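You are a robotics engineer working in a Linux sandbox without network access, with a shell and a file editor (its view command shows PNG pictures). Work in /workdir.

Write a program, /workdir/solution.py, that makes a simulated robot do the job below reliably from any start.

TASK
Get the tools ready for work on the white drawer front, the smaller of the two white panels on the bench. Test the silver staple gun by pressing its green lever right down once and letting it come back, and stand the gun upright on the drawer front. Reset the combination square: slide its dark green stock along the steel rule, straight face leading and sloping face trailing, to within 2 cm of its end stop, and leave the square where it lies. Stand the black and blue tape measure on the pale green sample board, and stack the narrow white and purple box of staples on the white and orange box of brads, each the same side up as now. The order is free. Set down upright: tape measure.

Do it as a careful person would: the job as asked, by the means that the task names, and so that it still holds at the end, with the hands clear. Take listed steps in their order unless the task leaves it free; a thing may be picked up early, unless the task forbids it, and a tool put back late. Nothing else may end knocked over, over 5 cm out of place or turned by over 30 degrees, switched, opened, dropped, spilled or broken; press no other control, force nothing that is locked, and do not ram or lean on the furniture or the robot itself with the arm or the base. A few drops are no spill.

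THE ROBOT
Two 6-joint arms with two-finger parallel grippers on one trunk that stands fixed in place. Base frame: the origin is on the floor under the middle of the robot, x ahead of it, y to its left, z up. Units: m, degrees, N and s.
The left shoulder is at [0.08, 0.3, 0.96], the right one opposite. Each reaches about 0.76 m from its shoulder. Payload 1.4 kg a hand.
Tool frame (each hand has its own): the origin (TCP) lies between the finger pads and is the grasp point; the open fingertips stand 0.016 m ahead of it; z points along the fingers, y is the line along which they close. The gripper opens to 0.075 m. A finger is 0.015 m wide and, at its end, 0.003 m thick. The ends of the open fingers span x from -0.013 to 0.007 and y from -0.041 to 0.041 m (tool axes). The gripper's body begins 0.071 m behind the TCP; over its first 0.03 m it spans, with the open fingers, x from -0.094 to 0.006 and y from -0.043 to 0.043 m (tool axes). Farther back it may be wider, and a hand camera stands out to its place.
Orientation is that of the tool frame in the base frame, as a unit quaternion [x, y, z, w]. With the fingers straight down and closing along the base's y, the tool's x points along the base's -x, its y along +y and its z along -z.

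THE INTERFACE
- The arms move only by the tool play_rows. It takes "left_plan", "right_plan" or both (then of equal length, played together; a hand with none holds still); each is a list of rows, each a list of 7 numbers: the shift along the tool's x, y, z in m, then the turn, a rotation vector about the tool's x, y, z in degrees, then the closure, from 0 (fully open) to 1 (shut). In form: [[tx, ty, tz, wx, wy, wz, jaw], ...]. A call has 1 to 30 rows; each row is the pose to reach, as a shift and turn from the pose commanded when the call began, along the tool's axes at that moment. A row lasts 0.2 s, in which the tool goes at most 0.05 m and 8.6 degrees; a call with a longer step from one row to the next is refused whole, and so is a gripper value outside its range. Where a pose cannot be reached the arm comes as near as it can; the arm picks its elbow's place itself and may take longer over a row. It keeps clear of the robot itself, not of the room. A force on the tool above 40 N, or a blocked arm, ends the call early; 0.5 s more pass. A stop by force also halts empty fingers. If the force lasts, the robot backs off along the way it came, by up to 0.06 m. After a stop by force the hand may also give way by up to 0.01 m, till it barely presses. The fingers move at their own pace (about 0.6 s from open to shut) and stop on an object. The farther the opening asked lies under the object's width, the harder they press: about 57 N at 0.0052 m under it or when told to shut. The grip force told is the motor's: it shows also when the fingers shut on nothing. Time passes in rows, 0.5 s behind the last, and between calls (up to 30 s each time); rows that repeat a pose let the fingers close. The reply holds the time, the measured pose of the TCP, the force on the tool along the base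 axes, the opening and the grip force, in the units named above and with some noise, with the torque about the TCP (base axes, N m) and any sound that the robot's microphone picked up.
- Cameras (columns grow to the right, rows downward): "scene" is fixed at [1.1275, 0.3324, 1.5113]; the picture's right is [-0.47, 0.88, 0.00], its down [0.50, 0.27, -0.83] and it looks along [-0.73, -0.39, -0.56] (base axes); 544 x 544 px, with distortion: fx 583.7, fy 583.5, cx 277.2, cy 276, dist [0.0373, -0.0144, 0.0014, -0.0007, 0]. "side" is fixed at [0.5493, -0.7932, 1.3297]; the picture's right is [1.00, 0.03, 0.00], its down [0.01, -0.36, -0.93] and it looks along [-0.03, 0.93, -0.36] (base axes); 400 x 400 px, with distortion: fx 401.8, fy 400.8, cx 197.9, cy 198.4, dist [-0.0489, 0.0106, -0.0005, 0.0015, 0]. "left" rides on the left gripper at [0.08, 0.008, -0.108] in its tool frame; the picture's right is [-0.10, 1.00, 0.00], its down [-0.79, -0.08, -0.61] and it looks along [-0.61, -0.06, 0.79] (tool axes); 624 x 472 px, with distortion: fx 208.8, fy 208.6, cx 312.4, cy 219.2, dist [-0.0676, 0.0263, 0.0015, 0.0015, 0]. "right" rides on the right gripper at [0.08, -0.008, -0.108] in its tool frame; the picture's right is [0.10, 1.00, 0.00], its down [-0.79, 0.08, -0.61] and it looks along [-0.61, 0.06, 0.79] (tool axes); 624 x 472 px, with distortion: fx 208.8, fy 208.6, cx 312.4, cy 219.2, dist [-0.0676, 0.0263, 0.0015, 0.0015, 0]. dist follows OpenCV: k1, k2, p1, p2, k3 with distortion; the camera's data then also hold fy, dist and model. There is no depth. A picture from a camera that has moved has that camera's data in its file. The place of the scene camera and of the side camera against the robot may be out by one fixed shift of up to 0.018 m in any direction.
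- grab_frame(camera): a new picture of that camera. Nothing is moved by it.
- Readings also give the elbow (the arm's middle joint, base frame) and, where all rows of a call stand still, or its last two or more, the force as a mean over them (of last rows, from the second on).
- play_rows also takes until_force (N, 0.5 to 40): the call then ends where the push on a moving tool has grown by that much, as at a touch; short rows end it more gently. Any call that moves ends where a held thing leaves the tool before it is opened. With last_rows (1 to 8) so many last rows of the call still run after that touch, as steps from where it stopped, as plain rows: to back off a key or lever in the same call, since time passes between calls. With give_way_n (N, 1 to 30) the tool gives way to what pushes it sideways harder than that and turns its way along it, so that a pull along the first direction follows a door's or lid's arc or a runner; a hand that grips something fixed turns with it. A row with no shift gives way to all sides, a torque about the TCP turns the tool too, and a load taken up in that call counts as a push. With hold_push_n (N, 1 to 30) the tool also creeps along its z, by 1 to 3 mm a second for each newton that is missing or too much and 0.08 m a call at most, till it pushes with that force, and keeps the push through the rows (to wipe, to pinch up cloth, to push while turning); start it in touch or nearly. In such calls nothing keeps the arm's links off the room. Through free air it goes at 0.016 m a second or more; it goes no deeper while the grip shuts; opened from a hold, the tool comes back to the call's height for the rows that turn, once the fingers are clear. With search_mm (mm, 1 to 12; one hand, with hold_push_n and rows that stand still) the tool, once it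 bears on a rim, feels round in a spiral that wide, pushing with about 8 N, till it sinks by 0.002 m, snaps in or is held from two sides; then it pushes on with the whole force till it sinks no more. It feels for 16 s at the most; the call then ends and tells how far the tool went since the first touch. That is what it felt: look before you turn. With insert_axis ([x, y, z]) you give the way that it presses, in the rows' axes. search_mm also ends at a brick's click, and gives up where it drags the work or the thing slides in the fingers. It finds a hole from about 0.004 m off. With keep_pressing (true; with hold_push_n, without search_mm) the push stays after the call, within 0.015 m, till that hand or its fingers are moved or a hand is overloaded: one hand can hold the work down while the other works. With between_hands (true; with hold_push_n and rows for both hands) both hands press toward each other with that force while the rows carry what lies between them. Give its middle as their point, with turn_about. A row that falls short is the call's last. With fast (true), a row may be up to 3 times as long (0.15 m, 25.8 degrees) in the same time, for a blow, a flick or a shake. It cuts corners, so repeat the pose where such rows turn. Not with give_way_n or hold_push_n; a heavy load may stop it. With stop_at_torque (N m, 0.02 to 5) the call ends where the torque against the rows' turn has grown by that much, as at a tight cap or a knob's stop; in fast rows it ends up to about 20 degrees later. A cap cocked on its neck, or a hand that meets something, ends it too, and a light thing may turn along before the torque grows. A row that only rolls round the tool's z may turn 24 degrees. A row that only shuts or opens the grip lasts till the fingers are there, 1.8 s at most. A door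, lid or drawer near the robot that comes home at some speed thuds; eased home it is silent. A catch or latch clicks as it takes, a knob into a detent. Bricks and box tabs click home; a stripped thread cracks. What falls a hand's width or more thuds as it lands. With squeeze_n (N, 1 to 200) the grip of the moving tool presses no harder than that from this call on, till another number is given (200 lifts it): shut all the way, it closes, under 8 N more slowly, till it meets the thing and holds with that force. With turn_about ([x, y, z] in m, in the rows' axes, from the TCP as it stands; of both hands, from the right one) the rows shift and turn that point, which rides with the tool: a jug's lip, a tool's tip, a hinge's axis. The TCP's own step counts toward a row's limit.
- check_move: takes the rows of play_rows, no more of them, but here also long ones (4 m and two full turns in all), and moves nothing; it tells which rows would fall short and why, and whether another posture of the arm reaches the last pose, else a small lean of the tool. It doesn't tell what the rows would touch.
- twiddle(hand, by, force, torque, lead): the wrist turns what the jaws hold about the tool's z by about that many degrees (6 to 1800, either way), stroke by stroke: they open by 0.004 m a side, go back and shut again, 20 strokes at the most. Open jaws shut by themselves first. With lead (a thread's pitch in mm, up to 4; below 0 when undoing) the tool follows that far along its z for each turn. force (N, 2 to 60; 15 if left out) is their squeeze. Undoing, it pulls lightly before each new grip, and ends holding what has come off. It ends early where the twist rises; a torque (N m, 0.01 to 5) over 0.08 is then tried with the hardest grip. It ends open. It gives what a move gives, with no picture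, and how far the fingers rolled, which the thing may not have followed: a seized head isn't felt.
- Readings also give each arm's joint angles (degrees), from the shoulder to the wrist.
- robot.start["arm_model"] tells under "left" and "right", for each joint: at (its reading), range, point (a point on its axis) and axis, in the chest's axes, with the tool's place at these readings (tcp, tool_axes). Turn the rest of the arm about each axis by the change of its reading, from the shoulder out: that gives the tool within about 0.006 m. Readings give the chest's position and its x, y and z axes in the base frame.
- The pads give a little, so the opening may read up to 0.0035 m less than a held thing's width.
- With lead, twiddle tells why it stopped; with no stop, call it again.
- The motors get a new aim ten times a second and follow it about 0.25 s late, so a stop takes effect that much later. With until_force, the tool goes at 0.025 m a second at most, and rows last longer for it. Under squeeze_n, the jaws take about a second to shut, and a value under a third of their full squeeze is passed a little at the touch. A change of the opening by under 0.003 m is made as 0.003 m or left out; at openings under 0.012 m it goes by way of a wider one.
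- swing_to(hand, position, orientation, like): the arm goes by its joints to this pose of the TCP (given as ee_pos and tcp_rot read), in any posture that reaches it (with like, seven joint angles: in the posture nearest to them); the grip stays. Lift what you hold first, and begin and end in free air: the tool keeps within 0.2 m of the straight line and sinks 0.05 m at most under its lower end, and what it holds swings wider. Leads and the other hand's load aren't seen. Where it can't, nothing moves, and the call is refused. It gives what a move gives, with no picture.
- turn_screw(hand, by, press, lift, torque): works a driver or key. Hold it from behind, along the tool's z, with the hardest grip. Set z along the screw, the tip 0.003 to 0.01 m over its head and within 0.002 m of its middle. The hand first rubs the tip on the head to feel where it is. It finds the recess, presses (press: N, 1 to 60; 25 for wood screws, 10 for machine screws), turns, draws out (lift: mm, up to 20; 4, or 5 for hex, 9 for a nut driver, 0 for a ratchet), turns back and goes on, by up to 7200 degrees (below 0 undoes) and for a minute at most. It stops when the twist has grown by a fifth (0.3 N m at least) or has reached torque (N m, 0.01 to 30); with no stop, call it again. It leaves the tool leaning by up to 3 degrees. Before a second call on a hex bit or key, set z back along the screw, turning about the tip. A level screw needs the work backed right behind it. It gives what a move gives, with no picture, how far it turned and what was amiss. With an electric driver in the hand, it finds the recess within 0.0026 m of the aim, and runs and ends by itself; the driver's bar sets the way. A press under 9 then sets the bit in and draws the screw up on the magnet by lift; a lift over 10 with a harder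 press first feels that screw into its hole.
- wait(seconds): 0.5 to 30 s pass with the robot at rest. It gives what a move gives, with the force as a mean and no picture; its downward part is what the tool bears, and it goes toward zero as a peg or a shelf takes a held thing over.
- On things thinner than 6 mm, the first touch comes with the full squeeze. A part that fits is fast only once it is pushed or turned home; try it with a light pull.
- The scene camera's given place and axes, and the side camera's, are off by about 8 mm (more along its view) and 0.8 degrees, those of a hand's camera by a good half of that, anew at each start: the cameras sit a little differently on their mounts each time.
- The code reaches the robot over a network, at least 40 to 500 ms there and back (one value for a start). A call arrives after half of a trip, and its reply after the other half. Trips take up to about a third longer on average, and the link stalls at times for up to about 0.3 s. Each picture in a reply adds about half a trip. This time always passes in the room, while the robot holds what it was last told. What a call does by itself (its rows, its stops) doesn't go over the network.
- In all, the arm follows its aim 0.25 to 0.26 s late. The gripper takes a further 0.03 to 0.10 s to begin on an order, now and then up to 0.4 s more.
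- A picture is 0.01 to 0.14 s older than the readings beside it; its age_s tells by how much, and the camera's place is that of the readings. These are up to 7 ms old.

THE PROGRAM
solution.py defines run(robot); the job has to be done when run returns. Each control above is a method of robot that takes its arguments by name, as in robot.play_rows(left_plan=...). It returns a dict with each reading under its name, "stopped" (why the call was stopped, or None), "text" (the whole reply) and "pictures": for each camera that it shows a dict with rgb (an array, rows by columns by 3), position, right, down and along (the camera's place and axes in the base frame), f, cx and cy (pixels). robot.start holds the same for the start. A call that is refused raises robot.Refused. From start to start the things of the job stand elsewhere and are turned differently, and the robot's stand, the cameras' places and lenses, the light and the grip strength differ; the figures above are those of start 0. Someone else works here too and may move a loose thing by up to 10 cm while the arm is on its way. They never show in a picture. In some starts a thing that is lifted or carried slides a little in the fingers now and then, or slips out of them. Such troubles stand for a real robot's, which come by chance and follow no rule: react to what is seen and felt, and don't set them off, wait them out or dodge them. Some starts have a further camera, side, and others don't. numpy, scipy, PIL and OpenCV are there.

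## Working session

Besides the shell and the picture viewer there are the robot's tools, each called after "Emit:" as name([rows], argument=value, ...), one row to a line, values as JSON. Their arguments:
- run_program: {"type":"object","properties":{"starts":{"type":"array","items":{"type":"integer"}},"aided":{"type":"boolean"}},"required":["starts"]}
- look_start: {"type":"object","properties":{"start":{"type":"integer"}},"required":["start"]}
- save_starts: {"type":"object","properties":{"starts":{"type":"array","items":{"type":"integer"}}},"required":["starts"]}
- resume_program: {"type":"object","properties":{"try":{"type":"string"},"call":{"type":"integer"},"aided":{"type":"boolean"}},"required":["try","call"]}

Start 0 reads:
clock: 0.0
left_ee_pos: [0.3051, 0.2987, 0.8845]
left_tcp_rot: [0.004, 1.0, -0.001, -0.001]
left_wrist_force: [0.4, -0.8, 0.5]
left_ft_torque: [0.02, 0.01, 0.03]
left_width: 0.075
left_grip_force: 0.1
left_joint angles: [0.3, 8.0, 0.0, 118.3, 53.8, 89.9, -0.2]
left_elbow: [0.1172, 0.3, 1.2212]
right_ee_pos: [0.306, -0.3001, 0.8845]
right_tcp_rot: [0.0, 1.0, 0.004, 0.001]
right_wrist_force: [-0.6, -0.2, 1.1]
right_ft_torque: [0.01, -0.02, -0.02]
right_width: 0.075
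right_grip_force: 0.0
right_joint angles: [-0.3, 7.9, 0.0, 118.4, 53.6, 89.6, -0.2]
right_elbow: [0.1161, -0.3001, 1.2212]
chest position: [-0.0, 0.0, 0.9602]
chest axes: [[1.0, 0.0, 0.0], [0.0, 1.0, 0.0], [0.0, 0.0, 1.0]]
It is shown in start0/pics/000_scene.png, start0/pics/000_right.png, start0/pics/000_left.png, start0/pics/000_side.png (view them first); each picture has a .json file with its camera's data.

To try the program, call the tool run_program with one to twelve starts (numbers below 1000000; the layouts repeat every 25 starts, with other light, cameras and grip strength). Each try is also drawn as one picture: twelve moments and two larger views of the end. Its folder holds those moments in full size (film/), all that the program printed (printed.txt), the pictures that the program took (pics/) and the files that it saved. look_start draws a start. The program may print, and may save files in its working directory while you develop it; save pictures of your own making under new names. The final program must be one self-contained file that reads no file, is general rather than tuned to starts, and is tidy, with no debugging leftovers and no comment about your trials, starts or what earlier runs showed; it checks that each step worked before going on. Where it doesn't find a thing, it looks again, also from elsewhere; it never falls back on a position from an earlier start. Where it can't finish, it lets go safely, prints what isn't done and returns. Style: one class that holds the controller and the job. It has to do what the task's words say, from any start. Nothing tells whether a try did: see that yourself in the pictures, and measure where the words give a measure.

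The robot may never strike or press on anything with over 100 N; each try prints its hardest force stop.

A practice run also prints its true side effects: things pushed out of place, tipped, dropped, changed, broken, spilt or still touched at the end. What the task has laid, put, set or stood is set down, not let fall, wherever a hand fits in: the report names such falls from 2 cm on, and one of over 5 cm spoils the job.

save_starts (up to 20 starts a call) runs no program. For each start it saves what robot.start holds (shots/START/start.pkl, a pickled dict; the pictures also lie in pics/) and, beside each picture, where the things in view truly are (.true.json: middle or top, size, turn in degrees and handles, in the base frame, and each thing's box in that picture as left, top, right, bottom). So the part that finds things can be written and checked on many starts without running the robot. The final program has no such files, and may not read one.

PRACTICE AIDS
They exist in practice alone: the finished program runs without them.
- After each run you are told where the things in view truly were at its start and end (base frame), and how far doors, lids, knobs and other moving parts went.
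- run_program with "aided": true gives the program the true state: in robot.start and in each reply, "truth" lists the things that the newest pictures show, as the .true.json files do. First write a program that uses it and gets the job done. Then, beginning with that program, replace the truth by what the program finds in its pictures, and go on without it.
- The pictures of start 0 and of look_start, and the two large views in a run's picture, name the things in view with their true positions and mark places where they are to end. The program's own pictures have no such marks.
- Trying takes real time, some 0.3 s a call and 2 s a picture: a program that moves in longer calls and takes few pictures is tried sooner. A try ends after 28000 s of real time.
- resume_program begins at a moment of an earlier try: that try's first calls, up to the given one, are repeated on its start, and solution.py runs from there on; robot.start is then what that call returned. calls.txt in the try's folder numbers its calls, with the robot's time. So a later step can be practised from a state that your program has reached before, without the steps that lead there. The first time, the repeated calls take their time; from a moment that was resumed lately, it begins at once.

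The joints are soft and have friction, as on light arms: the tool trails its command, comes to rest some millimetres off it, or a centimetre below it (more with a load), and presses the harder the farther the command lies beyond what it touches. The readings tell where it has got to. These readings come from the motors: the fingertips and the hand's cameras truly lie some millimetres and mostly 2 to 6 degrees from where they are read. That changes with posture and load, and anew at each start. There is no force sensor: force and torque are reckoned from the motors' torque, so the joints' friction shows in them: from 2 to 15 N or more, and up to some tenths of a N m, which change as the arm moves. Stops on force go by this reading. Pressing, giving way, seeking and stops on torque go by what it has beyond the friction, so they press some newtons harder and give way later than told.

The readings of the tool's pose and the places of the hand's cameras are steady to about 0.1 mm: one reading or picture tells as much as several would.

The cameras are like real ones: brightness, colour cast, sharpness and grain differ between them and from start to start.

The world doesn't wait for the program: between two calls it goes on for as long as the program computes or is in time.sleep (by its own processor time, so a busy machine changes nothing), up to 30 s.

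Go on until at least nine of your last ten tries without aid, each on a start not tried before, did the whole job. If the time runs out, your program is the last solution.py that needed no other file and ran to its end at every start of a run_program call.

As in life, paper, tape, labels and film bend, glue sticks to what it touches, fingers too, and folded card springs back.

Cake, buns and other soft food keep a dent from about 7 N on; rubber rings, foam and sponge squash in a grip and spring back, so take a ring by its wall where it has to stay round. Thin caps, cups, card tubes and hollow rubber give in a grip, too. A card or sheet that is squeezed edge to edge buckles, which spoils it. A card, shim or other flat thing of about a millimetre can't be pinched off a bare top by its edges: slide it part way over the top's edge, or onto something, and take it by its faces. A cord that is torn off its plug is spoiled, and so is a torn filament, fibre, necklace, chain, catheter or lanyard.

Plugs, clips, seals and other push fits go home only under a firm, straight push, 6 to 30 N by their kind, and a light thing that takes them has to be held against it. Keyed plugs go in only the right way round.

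```bash
cd /workdir; ls -laR . | head -50; nproc; free -g; python3 -c "import numpy, scipy, cv2, PIL; print(numpy.__version__, scipy.__version__, cv2.__version__, PIL.__version__)"; python3 --version
```

```text
.:
total 16
drwxr-xr-x  4 agent agent 4096 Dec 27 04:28 .
drwxr-xr-x 22 root  root  4096 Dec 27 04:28 ..
drwxr-xr-x  2 agent agent 4096 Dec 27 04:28 pics
drwxr-xr-x  3 agent agent 4096 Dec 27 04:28 start0

./pics:
total 8
drwxr-xr-x 2 agent agent 4096 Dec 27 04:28 .
drwxr-xr-x 4 agent agent 4096 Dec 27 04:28 ..

./start0:
total 12
drwxr-xr-x 3 agent agent 4096 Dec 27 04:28 .
drwxr-xr-x 4 agent agent 4096 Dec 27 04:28 ..
drwxr-xr-x 2 agent agent 4096 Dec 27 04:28 pics

./start0/pics:
total 1472
drwxr-xr-x 2 agent agent   4096 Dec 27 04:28 .
drwxr-xr-x 3 agent agent   4096 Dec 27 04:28 ..
-rw-r--r-- 1 agent agent    275 Jan  1  1970 000_left.json
-rw-r--r-- 1 agent agent 406660 Jan  1  1970 000_left.png
-rw-r--r-- 1 agent agent    276 Jan  1  1970 000_right.json
-rw-r--r-- 1 agent agent 394066 Jan  1  1970 000_right.png
-rw-r--r-- 1 agent agent    276 Jan  1  1970 000_scene.json
-rw-r--r-- 1 agent agent 441436 Jan  1  1970 000_scene.png
-rw-r--r-- 1 agent agent    274 Jan  1  1970 000_side.json
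-rw-r--r-- 1 agent agent 233181 Jan  1  1970 000_side.png
2
               total        used        free      shared  buff/cache   available
Mem:               3           0           3           0           0           3
Swap:              0           0           0
2.3.5 1.16.1 4.12.0 12.3.0
Python 3.13.15
```

View /workdir/start0/pics/000_scene.png

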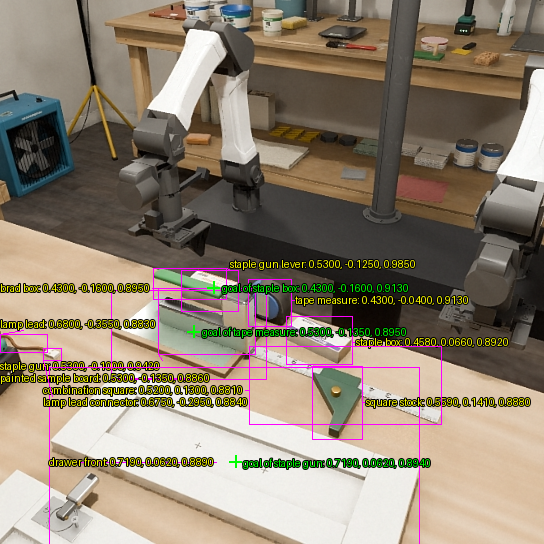

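View /workdir/start0/pics/000_right.png

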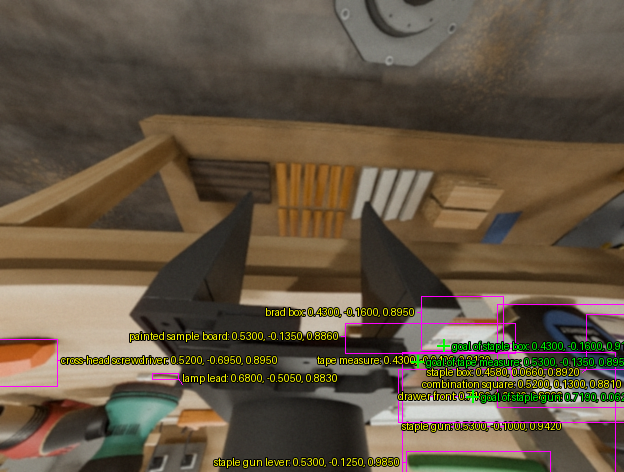

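View /workdir/start0/pics/000_left.png

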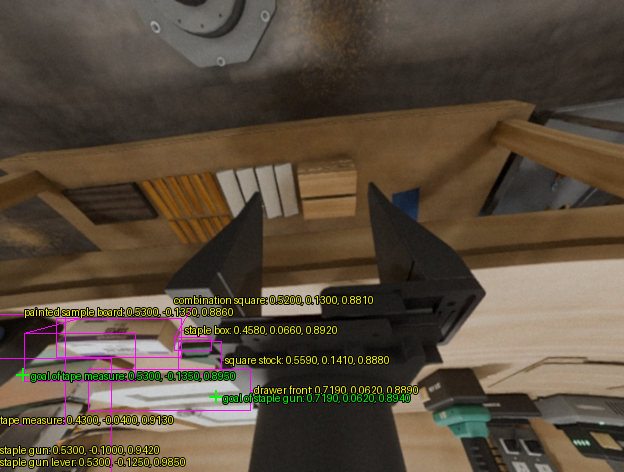

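View /workdir/start0/pics/000_side.png

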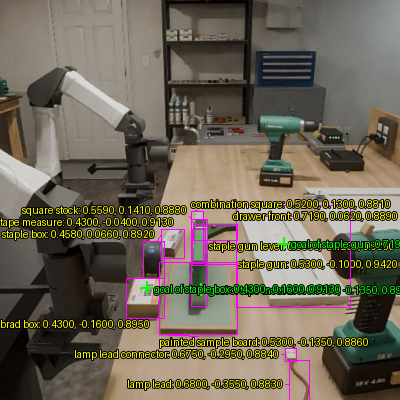

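Emit:
save_starts(starts=[0,1,2,3,4,5,6,7,8,9,10,11,12,13,14,15,16,17,18,19])

```text
shots/0: start.pkl, pics/000_scene.true.json, pics/000_right.true.json, pics/000_left.true.json, pics/000_side.true.json
shots/1: start.pkl, pics/000_scene.true.json, pics/000_right.true.json, pics/000_left.true.json, pics/000_side.true.json
shots/2: start.pkl, pics/000_scene.true.json, pics/000_right.true.json, pics/000_left.true.json, pics/000_side.true.json
shots/3: start.pkl, pics/000_scene.true.json, pics/000_right.true.json, pics/000_left.true.json, pics/000_side.true.json
shots/4: start.pkl, pics/000_scene.true.json, pics/000_right.true.json, pics/000_left.true.json, pics/000_side.true.json
shots/5: start.pkl, pics/000_scene.true.json, pics/000_right.true.json, pics/000_left.true.json, pics/000_side.true.json
shots/6: start.pkl, pics/000_scene.true.json, pics/000_right.true.json, pics/000_left.true.json, pics/000_side.true.json
shots/7: start.pkl, pics/000_scene.true.json, pics/000_right.true.json, pics/000_left.true.json, pics/000_side.true.json
shots/8: start.pkl, pics/000_scene.true.json, pics/000_right.true.json, pics/000_left.true.json, pics/000_side.true.json
shots/9: start.pkl, pics/000_scene.true.json, pics/000_right.true.json, pics/000_left.true.json, pics/000_side.true.json
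shots/10: start.pkl, pics/000_scene.true.json, pics/000_right.true.json, pics/000_left.true.json, pics/000_side.true.json
shots/11: start.pkl, pics/000_scene.true.json, pics/000_right.true.json, pics/000_left.true.json, pics/000_side.true.json
shots/12: start.pkl, pics/000_scene.true.json, pics/000_right.true.json, pics/000_left.true.json, pics/000_side.true.json
shots/13: start.pkl, pics/000_scene.true.json, pics/000_right.true.json, pics/000_left.true.json, pics/000_side.true.json
shots/14: start.pkl, pics/000_scene.true.json, pics/000_right.true.json, pics/000_left.true.json, pics/000_side.true.json
shots/15: start.pkl, pics/000_scene.true.json, pics/000_right.true.json, pics/000_left.true.json, pics/000_side.true.json
shots/16: start.pkl, pics/000_scene.true.json, pics/000_right.true.json, pics/000_left.true.json, pics/000_side.true.json
shots/17: start.pkl, pics/000_scene.true.json, pics/000_right.true.json, pics/000_left.true.json, pics/000_side.true.json
shots/18: start.pkl, pics/000_scene.true.json, pics/000_right.true.json, pics/000_left.true.json, pics/000_side.true.json
shots/19: start.pkl, pics/000_scene.true.json, pics/000_right.true.json, pics/000_left.true.json, pics/000_side.true.json
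```

```bash
cd /workdir; cat start0/pics/*.json; ls -R shots | head -40
```

```text
{"position": [0.2257, 0.3062, 0.9917], "right": [0.1067, 0.9943, -0.0017], "down": [0.788, -0.0835, 0.61], "along": [0.6063, -0.0663, -0.7924], "f": 208.8, "cx": 312.4, "cy": 219.2, "fy": 208.6, "dist": [-0.0676, 0.0263, 0.0015, 0.0015, 0], "model": "radial", "age_s": 0.045}{"position": [0.2255, -0.3089, 0.9914], "right": [-0.0967, 0.9953, 0.0071], "down": [0.7866, 0.072, 0.6133], "along": [0.6099, 0.0649, -0.7898], "f": 208.8, "cx": 312.4, "cy": 219.2, "fy": 208.6, "dist": [-0.0676, 0.0263, 0.0015, 0.0015, 0], "model": "radial", "age_s": 0.043}{"position": [1.1275, 0.3324, 1.5113], "right": [-0.4731, 0.881, 0.0], "down": [0.4955, 0.2661, -0.8269], "along": [-0.7285, -0.3912, -0.5624], "f": 583.7, "cx": 277.2, "cy": 276.0, "fy": 583.5, "dist": [0.0373, -0.0144, 0.0014, -0.0007, 0], "model": "radial", "age_s": 0.052}{"position": [0.5493, -0.7932, 1.3297], "right": [0.9995, 0.0328, 0.0], "down": [0.0118, -0.3598, -0.9329], "along": [-0.0306, 0.9324, -0.36], "f": 401.8, "cx": 197.9, "cy": 198.4, "fy": 400.8, "dist": [-0.0489, 0.0106, -0.0005, 0.0015, 0], "model": "radial", "age_s": 0.05}shots:
0
1
10
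11
12
13
14
15
16
17
18
19
2
3
4
5
6
7
8
9

shots/0:
pics
start.pkl

shots/0/pics:
000_left.json
000_left.png
000_left.true.json
000_right.json
000_right.png
000_right.true.json
000_scene.json
000_scene.png
000_scene.true.json
000_side.json
000_side.png
000_side.true.json
```

Emit:
save_starts(starts=[20,21,22,23,24,25,26,27,28,29,30,31,32,33,34,35,36,37,38,39])

```text
shots/20: start.pkl, pics/000_scene.true.json, pics/000_right.true.json, pics/000_left.true.json, pics/000_side.true.json
shots/21: start.pkl, pics/000_scene.true.json, pics/000_right.true.json, pics/000_left.true.json, pics/000_side.true.json
shots/22: start.pkl, pics/000_scene.true.json, pics/000_right.true.json, pics/000_left.true.json, pics/000_side.true.json
shots/23: start.pkl, pics/000_scene.true.json, pics/000_right.true.json, pics/000_left.true.json, pics/000_side.true.json
shots/24: start.pkl, pics/000_scene.true.json, pics/000_right.true.json, pics/000_left.true.json, pics/000_side.true.json
shots/25: start.pkl, pics/000_scene.true.json, pics/000_right.true.json, pics/000_left.true.json, pics/000_side.true.json
shots/26: start.pkl, pics/000_scene.true.json, pics/000_right.true.json, pics/000_left.true.json, pics/000_side.true.json
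shots/27: start.pkl, pics/000_scene.true.json, pics/000_right.true.json, pics/000_left.true.json, pics/000_side.true.json
shots/28: start.pkl, pics/000_scene.true.json, pics/000_right.true.json, pics/000_left.true.json, pics/000_side.true.json
shots/29: start.pkl, pics/000_scene.true.json, pics/000_right.true.json, pics/000_left.true.json, pics/000_side.true.json
shots/30: start.pkl, pics/000_scene.true.json, pics/000_right.true.json, pics/000_left.true.json, pics/000_side.true.json
shots/31: start.pkl, pics/000_scene.true.json, pics/000_right.true.json, pics/000_left.true.json, pics/000_side.true.json
shots/32: start.pkl, pics/000_scene.true.json, pics/000_right.true.json, pics/000_left.true.json, pics/000_side.true.json
shots/33: start.pkl, pics/000_scene.true.json, pics/000_right.true.json, pics/000_left.true.json, pics/000_side.true.json
shots/34: start.pkl, pics/000_scene.true.json, pics/000_right.true.json, pics/000_left.true.json, pics/000_side.true.json
shots/35: start.pkl, pics/000_scene.true.json, pics/000_right.true.json, pics/000_left.true.json, pics/000_side.true.json
shots/36: start.pkl, pics/000_scene.true.json, pics/000_right.true.json, pics/000_left.true.json, pics/000_side.true.json
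shots/37: start.pkl, pics/000_scene.true.json, pics/000_right.true.json, pics/000_left.true.json, pics/000_side.true.json
shots/38: start.pkl, pics/000_scene.true.json, pics/000_right.true.json, pics/000_left.true.json, pics/000_side.true.json
shots/39: start.pkl, pics/000_scene.true.json, pics/000_right.true.json, pics/000_left.true.json, pics/000_side.true.json
```

```bash
cd /workdir; cat shots/0/pics/000_scene.true.json; echo; python3 -c "
import pickle
d=pickle.load(open('shots/0/start.pkl','rb'))
for k,v in d.items():
    if k=='pictures':
        for c,p in v.items(): print(c,{a:(b if a!='rgb' else b.shape) for a,b in p.items()})
    else: print(k,':',v)
"
```

```text
{"time_s": 0.0, "things": [{"name": "staple gun lever", "centre": [0.53, -0.125, 0.985], "handles": [[0.53, -0.16, 0.99]], "moves": "turns", "axis": [1.0, 0.0, 0.0], "pivot": [0.53, -0.06, 0.985], "now": -0.0, "shut_open": [0.0, 18.0], "box": [153, 268, 226, 299]}, {"name": "staple gun", "centre": [0.53, -0.1, 0.942], "size": [0.17, 0.028, 0.1], "yaw": -90.0, "tilt": 0, "foot_top_z": [0.892, 0.992], "box": [158, 288, 255, 354]}, {"name": "drawer front", "centre": [0.719, 0.062, 0.889], "size": [0.45, 0.15, 0.019], "yaw": -86.0, "tilt": 0, "foot_top_z": [0.88, 0.899], "box": [49, 367, 419, 555]}, {"name": "tape measure", "centre": [0.43, -0.04, 0.913], "size": [0.072, 0.032, 0.067], "yaw": -90.0, "tilt": 1, "foot_top_z": [0.88, 0.947], "box": [248, 279, 291, 326]}, {"name": "painted sample board", "centre": [0.53, -0.135, 0.886], "size": [0.22, 0.13, 0.012], "yaw": -90.0, "tilt": 0, "foot_top_z": [0.88, 0.892], "box": [111, 290, 266, 379]}, {"name": "square stock", "centre": [0.559, 0.141, 0.888], "handles": [[0.56, 0.14, 0.902]], "moves": "slides", "axis": [0.0, -1.0, 0.0], "now": 0.08, "shut_open":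 [0.0, 0.18], "box": [312, 366, 362, 439]}, {"name": "staple box", "centre": [0.458, 0.066, 0.892], "size": [0.1, 0.04, 0.025], "yaw": -98.0, "tilt": 0, "foot_top_z": [0.88, 0.905], "box": [286, 316, 352, 364]}, {"name": "brad box", "centre": [0.43, -0.16, 0.895], "size": [0.085, 0.055, 0.03], "yaw": -90.0, "tilt": 0, "foot_top_z": [0.88, 0.91], "box": [181, 270, 238, 311]}, {"name": "combination square", "centre": [0.52, 0.13, 0.881], "size": [0.3, 0.024, 0.003], "yaw": -90.0, "tilt": 0, "foot_top_z": [0.88, 0.883], "box": [249, 346, 441, 424]}, {"name": "lamp lead connector", "centre": [0.675, -0.295, 0.884], "size": [0.022, 0.014, 0.008], "yaw": -90.0, "tilt": 0, "foot_top_z": [0.88, 0.888], "box": [43, 348, 61, 360]}, {"name": "lamp lead", "centre": [0.68, -0.355, 0.883], "corners": [[0.68, -0.402, 0.883], [0.675, -0.309, 0.882], [0.675, -0.309, 0.882], [0.68, -0.402, 0.883]], "top_z": 0.883, "box": [0, 334, 47, 352]}, {"name": "cross-head screwdriver", "centre": [0.52, -0.695, 0.895], "size": [0.19, 0.027, 0.031], "yaw": -90.0, "tilt": 0, "foot_top_z": [0.88, 0.911]}, {"name": "lamp lead", "centre": [0.68, -0.505, 0.883], "corners": [[0.68, -0.458, 0.883], [0.68, -0.458, 0.883], [0.675, -0.551, 0.883], [0.675, -0.551, 0.883]], "top_z": 0.883}]}
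stopped : None
text : clock: 0.0
left_ee_pos: [0.3051, 0.2987, 0.8845]
left_tcp_rot: [0.004, 1.0, -0.001, -0.001]
left_wrist_force: [0.4, -0.8, 0.5]
left_ft_torque: [0.02, 0.01, 0.03]
left_width: 0.075
left_grip_force: 0.1
left_joint angles: [0.3, 8.0, 0.0, 118.3, 53.8, 89.9, -0.2]
left_elbow: [0.1172, 0.3, 1.2212]
right_ee_pos: [0.306, -0.3001, 0.8845]
right_tcp_rot: [0.0, 1.0, 0.004, 0.001]
right_wrist_force: [-0.6, -0.2, 1.1]
right_ft_torque: [0.01, -0.02, -0.02]
right_width: 0.075
right_grip_force: 0.0
right_joint angles: [-0.3, 7.9, 0.0, 118.4, 53.6, 89.6, -0.2]
right_elbow: [0.1161, -0.3001, 1.2212]
chest position: [-0.0, 0.0, 0.9602]
chest axes: [[1.0, 0.0, 0.0], [0.0, 1.0, 0.0], [0.0, 0.0, 1.0]]
clock : 0.0
left_ee_pos : [0.3051, 0.2987, 0.8845]
left_tcp_rot : [0.004, 1.0, -0.001, -0.001]
left_wrist_force : [0.4, -0.8, 0.5]
left_ft_torque : [0.02, 0.01, 0.03]
left_width : 0.075
left_grip_force : 0.1
left_joint angles : [0.3, 8.0, 0.0, 118.3, 53.8, 89.9, -0.2]
left_elbow : [0.1172, 0.3, 1.2212]
right_ee_pos : [0.306, -0.3001, 0.8845]
right_tcp_rot : [0.0, 1.0, 0.004, 0.001]
right_wrist_force : [-0.6, -0.2, 1.1]
right_ft_torque : [0.01, -0.02, -0.02]
right_width : 0.075
right_grip_force : 0.0
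right_joint angles : [-0.3, 7.9, 0.0, 118.4, 53.6, 89.6, -0.2]
right_elbow : [0.1161, -0.3001, 1.2212]
chest position : [-0.0, 0.0, 0.9602]
chest axes : [[1.0, 0.0, 0.0], [0.0, 1.0, 0.0], [0.0, 0.0, 1.0]]
scene {'position': array([1.1275, 0.3324, 1.5113]), 'right': array([-0.4731,  0.881 ,  0.    ]), 'down': array([ 0.4955,  0.2661, -0.8269]), 'along': array([-0.7285, -0.3912, -0.5624]), 'f': 583.7, 'cx': 277.2, 'cy': 276.0, 'fy': 583.5, 'dist': array([ 0.0373, -0.0144,  0.0014, -0.0007,  0.    ]), 'model': 'radial', 'age_s': 0.052, 'rgb': (544, 544, 3)}
right {'position': array([ 0.2255, -0.3089,  0.9914]), 'right': array([-0.0967,  0.9953,  0.0071]), 'down': array([0.7866, 0.072 , 0.6133]), 'along': array([ 0.6099,  0.0649, -0.7898]), 'f': 208.8, 'cx': 312.4, 'cy': 219.2, 'fy': 208.6, 'dist': array([-0.0676,  0.0263,  0.0015,  0.0015,  0.    ]), 'model': 'radial', 'age_s': 0.043, 'rgb': (472, 624, 3)}
left {'position': array([0.2257, 0.3062, 0.9917]), 'right': array([ 0.1067,  0.9943, -0.0017]), 'down': array([ 0.788 , -0.0835,  0.61  ]), 'along': array([ 0.6063, -0.0663, -0.7924]), 'f': 208.8, 'cx': 312.4, 'cy': 219.2, 'fy': 208.6, 'dist': array([-0.0676,  0.0263,  0.0015,  0.0015,  0.    ]), 'model': 'radial', 'age_s': 0.045, 'rgb': (472, 624, 3)}
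side {'position': array([ 0.5493, -0.7932,  1.3297]), 'right': array([0.9995, 0.0328, 0.    ]), 'down': array([ 0.0118, -0.3598, -0.9329]), 'along': array([-0.0306,  0.9324, -0.36  ]), 'f': 401.8, 'cx': 197.9, 'cy': 198.4, 'fy': 400.8, 'dist': array([-0.0489,  0.0106, -0.0005,  0.0015,  0.    ]), 'model': 'radial', 'age_s': 0.05, 'rgb': (400, 400, 3)}
arm_model : {'left': {'at': [0.3, 7.96, 0.0, 118.35, 53.82, 89.93, -0.2], 'range': [[-148.0, 173.0], [-88.0, 118.0], [0.0, 0.0], [2.0, 175.0], [-88.0, 88.0], [2.0, 178.0], [-118.0, 118.0]], 'point': [[0.06, 0.3, -0.0409], [0.08, 0.2999, 0.0], [0.08, 0.2999, 0.0], [0.1166, 0.2997, 0.2615], [0.3495, 0.2985, 0.1647], [0.3889, 0.2983, 0.0906], [0.3493, 0.2984, 0.0554]], 'axis': [[0.0, 0.0, -1.0], [0.0052, 1.0, 0.0], [0.0, 0.0, 0.0], [0.0052, 1.0, 0.0], [0.0052, 1.0, 0.0], [1.0, -0.0052, -0.0023], [0.0023, 0.0012, 1.0]], 'slides': [False, False, False, False, False, False, False], 'tcp': [0.305, 0.2987, -0.0755], 'tool_axes': [[-1.0, 0.0086, 0.0023], [0.0086, 1.0, -0.0012], [-0.0023, -0.0012, -1.0]]}, 'right': {'at': [-0.28, 7.93, 0.0, 118.36, 53.62, 89.58, -0.25], 'range': [[-148.0, 173.0], [-88.0, 118.0], [0.0, 0.0], [2.0, 175.0], [-88.0, 88.0], [2.0, 178.0], [-118.0, 118.0]], 'point': [[0.06, -0.3, -0.0409], [0.08, -0.3001, 0.0], [0.08, -0.3001, 0.0], [0.1164, -0.3002, 0.2615], [0.3494, -0.3014, 0.1648], [0.389, -0.3016, 0.0909], [0.3496, -0.3011, 0.0555]], 'axis': [[0.0, 0.0, 1.0], [0.0048, 1.0, 0.0], [0.0, 0.0, 0.0], [0.0048, 1.0, 0.0], [0.0048, 1.0, 0.0], [-1.0, 0.0048, -0.0014], [0.0015, 0.0072, -1.0]], 'slides': [False, False, False, False, False, False, False], 'tcp': [0.3058, -0.3002, -0.0756], 'tool_axes': [[-1.0, 0.0005, -0.0015], [0.0005, 1.0, 0.0072], [0.0015, 0.0072, -1.0]]}}
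```

```bash
cd /workdir; mkdir -p dev view; cat > dev/summ.py <<'E'
import pickle, json, glob, numpy as np
def truth(s):
    T={}
    for f in glob.glob(f'/workdir/shots/{s}/pics/*.true.json'):
        for t in json.load(open(f))['things']:
            T.setdefault(t['name'],t)
    return T
if __name__=='__main__':
  for s in range(40):
    d=pickle.load(open(f'/workdir/shots/{s}/start.pkl','rb'))
    T=truth(s)
    print('==',s, list(d['pictures']), 'L',d['left_ee_pos'],'chest',d['chest position'], 'scene',d['pictures']['scene']['position'], d['pictures']['scene']['f'], d['pictures']['scene']['rgb'].shape)
    for n in ['staple gun','staple gun lever','drawer front','tape measure','painted sample board','combination square','square stock','staple box','brad box']:
        t=T.get(n)
        if t is None: print('  missing',n); continue
        print('  ',n,t['centre'],t.get('size',''),t.get('yaw',''),t.get('foot_top_z',''),t.get('axis',''),t.get('now',''),t.get('shut_open',''), t.get('handles',''), t.get('pivot',''))
    print('   others',[ (n,T[n]['centre']) for n in T if n not in ['staple gun','staple gun lever','drawer front','tape measure','painted sample board','combination square','square stock','staple box','brad box']])
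E
python3 dev/summ.py | head -150
```

```text
== 0 ['scene', 'right', 'left', 'side'] L [0.3051, 0.2987, 0.8845] chest [-0.0, 0.0, 0.9602] scene [1.1275 0.3324 1.5113] 583.7 (544, 544, 3)
   staple gun [0.53, -0.1, 0.942] [0.17, 0.028, 0.1] -90.0 [0.892, 0.992]     
   staple gun lever [0.53, -0.125, 0.985]    [1.0, 0.0, 0.0] -0.0 [0.0, 18.0] [[0.53, -0.16, 0.99]] [0.53, -0.06, 0.985]
   drawer front [0.719, 0.062, 0.889] [0.45, 0.15, 0.019] -86.0 [0.88, 0.899]     
   tape measure [0.43, -0.04, 0.913] [0.072, 0.032, 0.067] -90.0 [0.88, 0.947]     
   painted sample board [0.53, -0.135, 0.886] [0.22, 0.13, 0.012] -90.0 [0.88, 0.892]     
   combination square [0.52, 0.13, 0.881] [0.3, 0.024, 0.003] -90.0 [0.88, 0.883]     
   square stock [0.559, 0.141, 0.888]    [0.0, -1.0, 0.0] 0.08 [0.0, 0.18] [[0.56, 0.14, 0.902]] 
   staple box [0.458, 0.066, 0.892] [0.1, 0.04, 0.025] -98.0 [0.88, 0.905]     
   brad box [0.43, -0.16, 0.895] [0.085, 0.055, 0.03] -90.0 [0.88, 0.91]     
   others [('lamp lead connector', [0.675, -0.295, 0.884]), ('lamp lead', [0.68, -0.355, 0.883]), ('cross-head screwdriver', [0.52, -0.695, 0.895])]
== 1 ['scene', 'right', 'left', 'side'] L [0.3087, 0.2973, 0.885] chest [-0.0, 0.0001, 0.9601] scene [0.2192 0.5998 1.6525] 529.2 (544, 544, 3)
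   staple gun [0.53, -0.15, 0.942] [0.17, 0.028, 0.1] -90.0 [0.892, 0.992]     
   staple gun lever [0.53, -0.175, 0.985]    [1.0, 0.0, 0.0] -0.0 [0.0, 18.0] [[0.53, -0.21, 0.99]] [0.53, -0.11, 0.985]
   drawer front [0.717, -0.038, 0.889] [0.45, 0.15, 0.019] 88.0 [0.88, 0.899]     
   tape measure [0.43, -0.09, 0.913] [0.072, 0.032, 0.067] -90.0 [0.88, 0.947]     
   painted sample board [0.53, -0.185, 0.886] [0.22, 0.13, 0.012] -90.0 [0.88, 0.892]     
   combination square [0.52, 0.08, 0.881] [0.3, 0.024, 0.003] -90.0 [0.88, 0.883]     
   square stock [0.559, 0.091, 0.888]    [0.0, -1.0, 0.0] 0.08 [0.0, 0.18] [[0.56, 0.09, 0.902]] 
   staple box [0.441, 0.035, 0.892] [0.1, 0.04, 0.025] -71.0 [0.88, 0.905]     
   brad box [0.43, -0.21, 0.895] [0.085, 0.055, 0.03] -90.0 [0.88, 0.91]     
   others [('lamp lead connector', [0.675, -0.345, 0.884]), ('lamp lead', [0.68, -0.405, 0.883]), ('lamp lead splice', [0.68, -0.48, 0.883])]
== 2 ['scene', 'right', 'left', 'side'] L [0.3052, 0.3023, 0.8839] chest [0.0002, 0.0001, 0.96] scene [0.9617 0.3165 1.6977] 608.0 (544, 544, 3)
   staple gun [0.53, -0.15, 0.942] [0.17, 0.028, 0.1] -90.0 [0.892, 0.992]     
   staple gun lever [0.53, -0.175, 0.985]    [1.0, 0.0, 0.0] -0.0 [0.0, 18.0] [[0.53, -0.21, 0.99]] [0.53, -0.11, 0.985]
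   drawer front [0.7, 0.0, 0.889] [0.45, 0.15, 0.019] -90.0 [0.88, 0.899]     
   tape measure [0.43, -0.09, 0.913] [0.072, 0.032, 0.067] -90.0 [0.88, 0.947]     
   painted sample board [0.53, -0.185, 0.886] [0.22, 0.13, 0.012] -90.0 [0.88, 0.892]     
   combination square [0.52, 0.08, 0.881] [0.3, 0.024, 0.003] -90.0 [0.88, 0.883]     
   square stock [0.559, 0.091, 0.888]    [0.0, -1.0, 0.0] 0.08 [0.0, 0.18] [[0.56, 0.09, 0.902]] 
   staple box [0.448, 0.014, 0.892] [0.1, 0.04, 0.025] 119.0 [0.88, 0.905]     
   brad box [0.43, -0.21, 0.895] [0.085, 0.055, 0.03] -90.0 [0.88, 0.91]     
   others [('lamp lead connector', [0.675, -0.345, 0.884]), ('lamp lead', [0.68, -0.405, 0.883]), ('lamp lead splice', [0.68, -0.48, 0.883])]
== 3 ['scene', 'right', 'left', 'side'] L [0.3982, 0.2997, 0.886] chest [-0.0001, 0.0, 0.9599] scene [0.2173 0.5956 1.5883] 511.3 (544, 544, 3)
   staple gun [0.58, -0.2, 0.942] [0.17, 0.028, 0.1] -90.0 [0.892, 0.992]     
   staple gun lever [0.58, -0.225, 0.985]    [1.0, 0.0, 0.0] -0.0 [0.0, 18.0] [[0.58, -0.26, 0.99]] [0.58, -0.16, 0.985]
   drawer front [0.75, -0.05, 0.889] [0.45, 0.15, 0.019] -90.0 [0.88, 0.899]     
   tape measure [0.485, -0.096, 0.913] [0.072, 0.032, 0.067] 92.0 [0.88, 0.947]     
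   painted sample board [0.58, -0.235, 0.886] [0.22, 0.13, 0.012] -90.0 [0.88, 0.892]     
   combination square [0.57, 0.03, 0.881] [0.3, 0.024, 0.003] -90.0 [0.88, 0.883]     
   square stock [0.609, 0.041, 0.888]    [0.0, -1.0, 0.0] 0.08 [0.0, 0.18] [[0.61, 0.04, 0.902]] 
   staple box [0.497, 0.0, 0.892] [0.1, 0.04, 0.025] 14.0 [0.88, 0.905]     
   brad box [0.48, -0.26, 0.895] [0.085, 0.055, 0.03] -90.0 [0.88, 0.91]     
   others [('lamp lead connector', [0.725, -0.395, 0.884]), ('lamp lead', [0.73, -0.455, 0.883]), ('lamp lead splice', [0.73, -0.53, 0.883])]
== 4 ['scene', 'right', 'left', 'side'] L [0.3972, 0.3006, 0.8854] chest [-0.0001, 0.0, 0.9601] scene [1.1353 0.2813 1.6088] 615.7 (544, 544, 3)
   staple gun [0.58, -0.2, 0.942] [0.17, 0.028, 0.1] -90.0 [0.892, 0.992]     
   staple gun lever [0.58, -0.225, 0.985]    [1.0, 0.0, 0.0] -0.0 [0.0, 18.0] [[0.58, -0.26, 0.99]] [0.58, -0.16, 0.985]
   drawer front [0.75, -0.05, 0.889] [0.45, 0.15, 0.019] -90.0 [0.88, 0.899]     
   tape measure [0.48, -0.14, 0.913] [0.072, 0.032, 0.067] -90.0 [0.88, 0.947]     
   painted sample board [0.58, -0.235, 0.886] [0.22, 0.13, 0.012] -90.0 [0.88, 0.892]     
   combination square [0.57, 0.03, 0.881] [0.3, 0.024, 0.003] -90.0 [0.88, 0.883]     
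   square stock [0.609, 0.041, 0.888]    [0.0, -1.0, 0.0] 0.08 [0.0, 0.18] [[0.61, 0.04, 0.902]] 
   staple box [0.506, 0.1, 0.892] [0.1, 0.04, 0.025] -52.0 [0.88, 0.905]     
   brad box [0.48, -0.26, 0.895] [0.085, 0.055, 0.03] -90.0 [0.88, 0.91]     
   others [('lamp lead connector', [0.725, -0.395, 0.884]), ('lamp lead', [0.73, -0.455, 0.883]), ('lamp lead splice', [0.73, -0.53, 0.883])]
== 5 ['scene', 'right', 'left', 'side'] L [0.3054, 0.3002, 0.8853] chest [0.0001, 0.0001, 0.96] scene [0.0241 0.5265 2.0345] 734.1 (544, 544, 3)
   staple gun [0.53, -0.1, 0.942] [0.17, 0.028, 0.1] -90.0 [0.892, 0.992]     
   staple gun lever [0.53, -0.125, 0.985]    [1.0, 0.0, 0.0] -0.0 [0.0, 18.0] [[0.53, -0.16, 0.99]] [0.53, -0.06, 0.985]
   drawer front [0.718, 0.06, 0.889] [0.45, 0.15, 0.019] 93.0 [0.88, 0.899]     
   tape measure [0.419, -0.055, 0.913] [0.072, 0.032, 0.067] 82.0 [0.88, 0.947]     
   painted sample board [0.53, -0.135, 0.886] [0.22, 0.13, 0.012] -90.0 [0.88, 0.892]     
   combination square [0.52, 0.13, 0.881] [0.3, 0.024, 0.003] -90.0 [0.88, 0.883]     
   square stock [0.559, 0.141, 0.888]    [0.0, -1.0, 0.0] 0.08 [0.0, 0.18] [[0.56, 0.14, 0.902]] 
   staple box [0.451, 0.101, 0.892] [0.1, 0.04, 0.025] 172.0 [0.88, 0.905]     
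   brad box [0.43, -0.16, 0.895] [0.085, 0.055, 0.03] -90.0 [0.88, 0.91]     
   others [('lamp lead connector', [0.675, -0.295, 0.884]), ('lamp lead', [0.68, -0.355, 0.883]), ('lamp lead splice', [0.68, -0.43, 0.883]), ('cross-head screwdriver', [0.52, -0.695, 0.895])]
== 6 ['scene', 'right', 'left', 'side'] L [0.3049, 0.2997, 0.8851] chest [-0.0, 0.0001, 0.9601] scene [ 1.1269 -0.2155  1.5752] 576.8 (544, 544, 3)
   staple gun [0.53, -0.15, 0.942] [0.17, 0.028, 0.1] -90.0 [0.892, 0.992]     
   staple gun lever [0.53, -0.175, 0.985]    [1.0, 0.0, 0.0] -0.0 [0.0, 18.0] [[0.53, -0.21, 0.99]] [0.53, -0.11, 0.985]
   drawer front [0.7, 0.0, 0.889] [0.45, 0.15, 0.019] -90.0 [0.88, 0.899]     
   tape measure [0.417, -0.084, 0.913] [0.072, 0.032, 0.067] -84.0 [0.88, 0.947]     
   painted sample board [0.53, -0.185, 0.886] [0.22, 0.13, 0.012] -90.0 [0.88, 0.892]     
   combination square [0.52, 0.08, 0.881] [0.3, 0.024, 0.003] -90.0 [0.88, 0.883]     
   square stock [0.559, 0.091, 0.888]    [0.0, -1.0, 0.0] 0.08 [0.0, 0.18] [[0.56, 0.09, 0.902]] 
   staple box [0.444, 0.044, 0.892] [0.1, 0.04, 0.025] 95.0 [0.88, 0.905]     
   brad box [0.43, -0.21, 0.895] [0.085, 0.055, 0.03] -90.0 [0.88, 0.91]     
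   others [('lamp lead connector', [0.675, -0.345, 0.884]), ('lamp lead', [0.68, -0.405, 0.883]), ('lamp lead splice', [0.68, -0.48, 0.883])]
== 7 ['scene', 'right', 'left', 'side'] L [0.3978, 0.2998, 0.8851] chest [0.0, -0.0001, 0.9601] scene [1.1188 0.8198 1.7278] 734.1 (544, 544, 3)
   staple gun [0.58, -0.15, 0.942] [0.17, 0.028, 0.1] -90.0 [0.892, 0.992]     
   staple gun lever [0.58, -0.175, 0.985]    [1.0, 0.0, 0.0] -0.0 [0.0, 18.0] [[0.58, -0.21, 0.99]] [0.58, -0.11, 0.985]
   drawer front [0.748, -0.012, 0.889] [0.45, 0.15, 0.019] 91.0 [0.88, 0.899]     
   tape measure [0.466, -0.075, 0.913] [0.072, 0.032, 0.067] 85.0 [0.88, 0.947]     
   painted sample board [0.58, -0.185, 0.886] [0.22, 0.13, 0.012] -90.0 [0.88, 0.892]     
   combination square [0.57, 0.08, 0.881] [0.3, 0.024, 0.003] -90.0 [0.88, 0.883]     
   square stock [0.609, 0.091, 0.888]    [0.0, -1.0, 0.0] 0.08 [0.0, 0.18] [[0.61, 0.09, 0.902]] 
   staple box [0.512, 0.029, 0.892] [0.1, 0.04, 0.025] 105.0 [0.88, 0.905]     
   brad box [0.48, -0.21, 0.895] [0.085, 0.055, 0.03] -90.0 [0.88, 0.91]     
   others [('lamp lead connector', [0.725, -0.345, 0.884]), ('lamp lead', [0.73, -0.405, 0.883]), ('lamp lead splice', [0.73, -0.48, 0.883]), ('cross-head screwdriver', [0.57, -0.745, 0.895]), ('impact driver battery', [0.83, -0.38, 0.905])]
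== 8 ['scene', 'right', 'left', 'side'] L [0.3066, 0.2997, 0.8845] chest [-0.0, -0.0, 0.9599] scene [ 1.1629 -0.0723  1.567 ] 599.6 (544, 544, 3)
   staple gun [0.53, -0.15, 0.942] [0.17, 0.028, 0.1] -90.0 [0.892, 0.992]     
   staple gun lever [0.53, -0.175, 0.985]    [1.0, 0.0, 0.0] -0.0 [0.0, 18.0] [[0.53, -0.21, 0.99]] [0.53, -0.11, 0.985]
   drawer front [0.7, 0.0, 0.889] [0.45, 0.15, 0.019] -90.0 [0.88, 0.899]     
   tape measure [0.443, -0.004, 0.913] [0.072, 0.032, 0.067] 127.0 [0.88, 0.947]     
   painted sample board [0.53, -0.185, 0.886] [0.22, 0.13, 0.012] -90.0 [0.88, 0.892]     
   combination square [0.52, 0.08, 0.881] [0.3, 0.024, 0.003] -90.0 [0.88, 0.883]     
   square stock [0.559, 0.091, 0.888]    [0.0, -1.0, 0.0] 0.08 [0.0, 0.18] [[0.56, 0.09, 0.902]] 
   staple box [0.454, 0.109, 0.892] [0.1, 0.04, 0.025] -132.0 [0.88, 0.905]     
   brad box [0.42, -0.218, 0.895] [0.085, 0.055, 0.03] 88.0 [0.88, 0.91]     
   others [('lamp lead connector', [0.675, -0.345, 0.884]), ('lamp lead', [0.68, -0.405, 0.883]), ('lamp lead splice', [0.68, -0.48, 0.883])]
== 9 ['scene', 'right', 'left', 'side'] L [0.3061, 0.2982, 0.8847] chest [-0.0001, -0.0001, 0.96] scene [1.0356 0.1664 1.7278] 617.8 (544, 544, 3)
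   staple gun [0.53, -0.1, 0.942] [0.17, 0.028, 0.1] -90.0 [0.892, 0.992]     
   staple gun lever [0.53, -0.125, 0.985]    [1.0, 0.0, 0.0] -0.0 [0.0, 18.0] [[0.53, -0.16, 0.99]] [0.53, -0.06, 0.985]
   drawer front [0.716, -0.018, 0.889] [0.45, 0.15, 0.019] 92.0 [0.88, 0.899]     
   tape measure [0.415, -0.06, 0.913] [0.072, 0.032, 0.067] 89.0 [0.88, 0.947]     
   painted sample board [0.53, -0.135, 0.886] [0.22, 0.13, 0.012] -90.0 [0.88, 0.892]     
   combination square [0.52, 0.13, 0.881] [0.3, 0.024, 0.003] -90.0 [0.88, 0.883]     
   square stock [0.559, 0.141, 0.888]    [0.0, -1.0, 0.0] 0.08 [0.0, 0.18] [[0.56, 0.14, 0.902]] 
   staple box [0.483, 0.123, 0.892] [0.1, 0.04, 0.025] 86.0 [0.88, 0.905]     
   brad box [0.43, -0.16, 0.895] [0.085, 0.055, 0.03] -90.0 [0.88, 0.91]     
   others [('lamp lead connector', [0.675, -0.295, 0.884]), ('lamp lead', [0.68, -0.355, 0.883]), ('lamp lead splice', [0.68, -0.43, 0.883]), ('cross-head screwdriver', [0.52, -0.695, 0.895])]
== 10 ['scene', 'right', 'left', 'side'] L [0.3071, 0.3024, 0.8855] chest [0.0, -0.0001, 0.96] scene [0.8203 0.5498 1.628 ] 605.2 (544, 544, 3)
   staple gun [0.53, -0.15, 0.942] [0.17, 0.028, 0.1] -90.0 [0.892, 0.992]     
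   staple gun lever [0.53, -0.175, 0.985]    [1.0, 0.0, 0.0] -0.0 [0.0, 18.0] [[0.53, -0.21, 0.99]] [0.53, -0.11, 0.985]
   drawer front [0.7, 0.0, 0.889] [0.45, 0.15, 0.019] -90.0 [0.88, 0.899]     
   tape measure [0.424, -0.111, 0.913] [0.072, 0.032, 0.067] 71.0 [0.88, 0.947]     
   painted sample board [0.53, -0.185, 0.886] [0.22, 0.13, 0.012] -90.0 [0.88, 0.892]     
   combination square [0.52, 0.08, 0.881] [0.3, 0.024, 0.003] -90.0 [0.88, 0.883]     
   square stock [0.559, 0.091, 0.888]    [0.0, -1.0, 0.0] 0.08 [0.0, 0.18] [[0.56, 0.09, 0.902]] 
   staple box [0.438, 0.074, 0.892] [0.1, 0.04, 0.025] 86.0 [0.88, 0.905]     
   brad box [0.43, -0.21, 0.895] [0.085, 0.055, 0.03] -90.0 [0.88, 0.91]     
   others [('lamp lead connector', [0.675, -0.345, 0.884]), ('lamp lead', [0.68, -0.405, 0.883]), ('lamp lead splice', [0.68, -0.48, 0.883])]
== 11 ['scene', 'right', 'left', 'side'] L [0.3052, 0.3024, 0.8882] chest [-0.0001, 0.0, 0.9599] scene [1.2117 0.1254 1.5042] 584.2 (544, 544, 3)
   staple gun [0.53, -0.2, 0.942] [0.17, 0.028, 0.1] -90.0 [0.892, 0.992]     
   staple gun lever [0.53, -0.225, 0.985]    [1.0, 0.0, 0.0] -0.0 [0.0, 18.0] [[0.53, -0.26, 0.99]] [0.53, -0.16, 0.985]
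   drawer front [0.7, -0.05, 0.889] [0.45, 0.15, 0.019] -90.0 [0.88, 0.899]     
   tape measure [0.43, -0.14, 0.913] [0.072, 0.032, 0.067] -90.0 [0.88, 0.947]     
   painted sample board [0.53, -0.235, 0.886] [0.22, 0.13, 0.012] -90.0 [0.88, 0.892]     
   combination square [0.52, 0.03, 0.881] [0.3, 0.024, 0.003] -90.0 [0.88, 0.883]     
   square stock [0.559, 0.041, 0.888]    [0.0, -1.0, 0.0] 0.08 [0.0, 0.18] [[0.56, 0.04, 0.902]] 
   staple box [0.446, 0.008, 0.892] [0.1, 0.04, 0.025] 113.0 [0.88, 0.905]     
   brad box [0.43, -0.26, 0.895] [0.085, 0.055, 0.03] -90.0 [0.88, 0.91]     
   others [('lamp lead connector', [0.675, -0.395, 0.884]), ('lamp lead', [0.68, -0.455, 0.883]), ('lamp lead splice', [0.68, -0.53, 0.883])]
== 12 ['scene', 'right', 'left', 'side'] L [0.3046, 0.2999, 0.8859] chest [0.0001, 0.0002, 0.9597] scene [ 1.1337 -0.0405  1.5884] 585.4 (544, 544, 3)
   staple gun [0.53, -0.1, 0.942] [0.17, 0.028, 0.1] -90.0 [0.892, 0.992]     
   staple gun lever [0.53, -0.125, 0.985]    [1.0, 0.0, 0.0] -0.0 [0.0, 18.0] [[0.53, -0.16, 0.99]] [0.53, -0.06, 0.985]
   drawer front [0.7, 0.05, 0.889] [0.45, 0.15, 0.019] -90.0 [0.88, 0.899]     
   tape measure [0.43, -0.04, 0.913] [0.072, 0.032, 0.067] -90.0 [0.88, 0.947]     
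   painted sample board [0.53, -0.135, 0.886] [0.22, 0.13, 0.012] -90.0 [0.88, 0.892]     
   combination square [0.52, 0.13, 0.881] [0.3, 0.024, 0.003] -90.0 [0.88, 0.883]     
   square stock [0.559, 0.141, 0.888]    [0.0, -1.0, 0.0] 0.08 [0.0, 0.18] [[0.56, 0.14, 0.902]] 
   staple box [0.43, 0.165, 0.892] [0.1, 0.04, 0.025] -111.0 [0.88, 0.905]     
   brad box [0.43, -0.16, 0.895] [0.085, 0.055, 0.03] -90.0 [0.88, 0.91]     
   others [('lamp lead connector', [0.675, -0.295, 0.884]), ('lamp lead', [0.68, -0.355, 0.883]), ('lamp lead splice', [0.68, -0.43, 0.883]), ('cross-head screwdriver', [0.52, -0.695, 0.895])]
== 13 ['scene', 'right', 'left', 'side'] L [0.3063, 0.3023, 0.8855] chest [0.0, -0.0, 0.9599] scene [0.1996 0.4699 1.7532] 499.2 (544, 544, 3)
   staple gun [0.53, -0.2, 0.942] [0.17, 0.028, 0.1] -90.0 [0.892, 0.992]     
   staple gun lever [0.53, -0.225, 0.985]    [1.0, 0.0, 0.0] -0.0 [0.0, 18.0] [[0.53, -0.26, 0.99]] [0.53, -0.16, 0.985]
   drawer front [0.714, -0.078, 0.889] [0.45, 0.15, 0.019] 90.0 [0.88, 0.899]     
   tape measure [0.43, -0.14, 0.913] [0.072, 0.032, 0.067] -90.0 [0.88, 0.947]     
   painted sample board [0.53, -0.235, 0.886] [0.22, 0.13, 0.012] -90.0 [0.88, 0.892]     
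   combination square [0.52, 0.03, 0.881] [0.3, 0.024, 0.003] -90.0 [0.88, 0.883]     Traceback (most recent call last):
  File "/workdir/dev/summ.py", line 16, in <module>
    print('  ',n,t['centre'],t.get('size',''),t.get('yaw',''),t.get('foot_top_z',''),t.get('axis',''),t.get('now',''),t.get('shut_open',''), t.get('handles',''), t.get('pivot',''))
    ~~~~~^^^^^^^^^^^^^^^^^^^^^^^^^^^^^^^^^^^^^^^^^^^^^^^^^^^^^^^^^^^^^^^^^^^^^^^^^^^^^^^^^^^^^^^^^^^^^^^^^^^^^^^^^^^^^^^^^^^^^^^^^^^^^^^^^^^^^^^^^^^^^^^^^^^^^^^^^^^^^^^^^^^^^^^^^^^
BrokenPipeError: [Errno 32] Broken pipe
```

```bash
cd /workdir; python3 -c "
import cv2, numpy as np
for k in range(0,40,12):
    ims=[]
    for s in range(k,k+12):
        im=cv2.imread(f'shots/{s%40}/pics/000_scene.png'); im=cv2.resize(im,(480,480)); cv2.putText(im,str(s%40),(5,30),0,1,(0,0,255),2); ims.append(im)
    cv2.imwrite(f'view/m{k}.jpg',np.vstack([np.hstack(ims[i:i+4]) for i in range(0,12,4)]))
"
```

```text
(no output)
```

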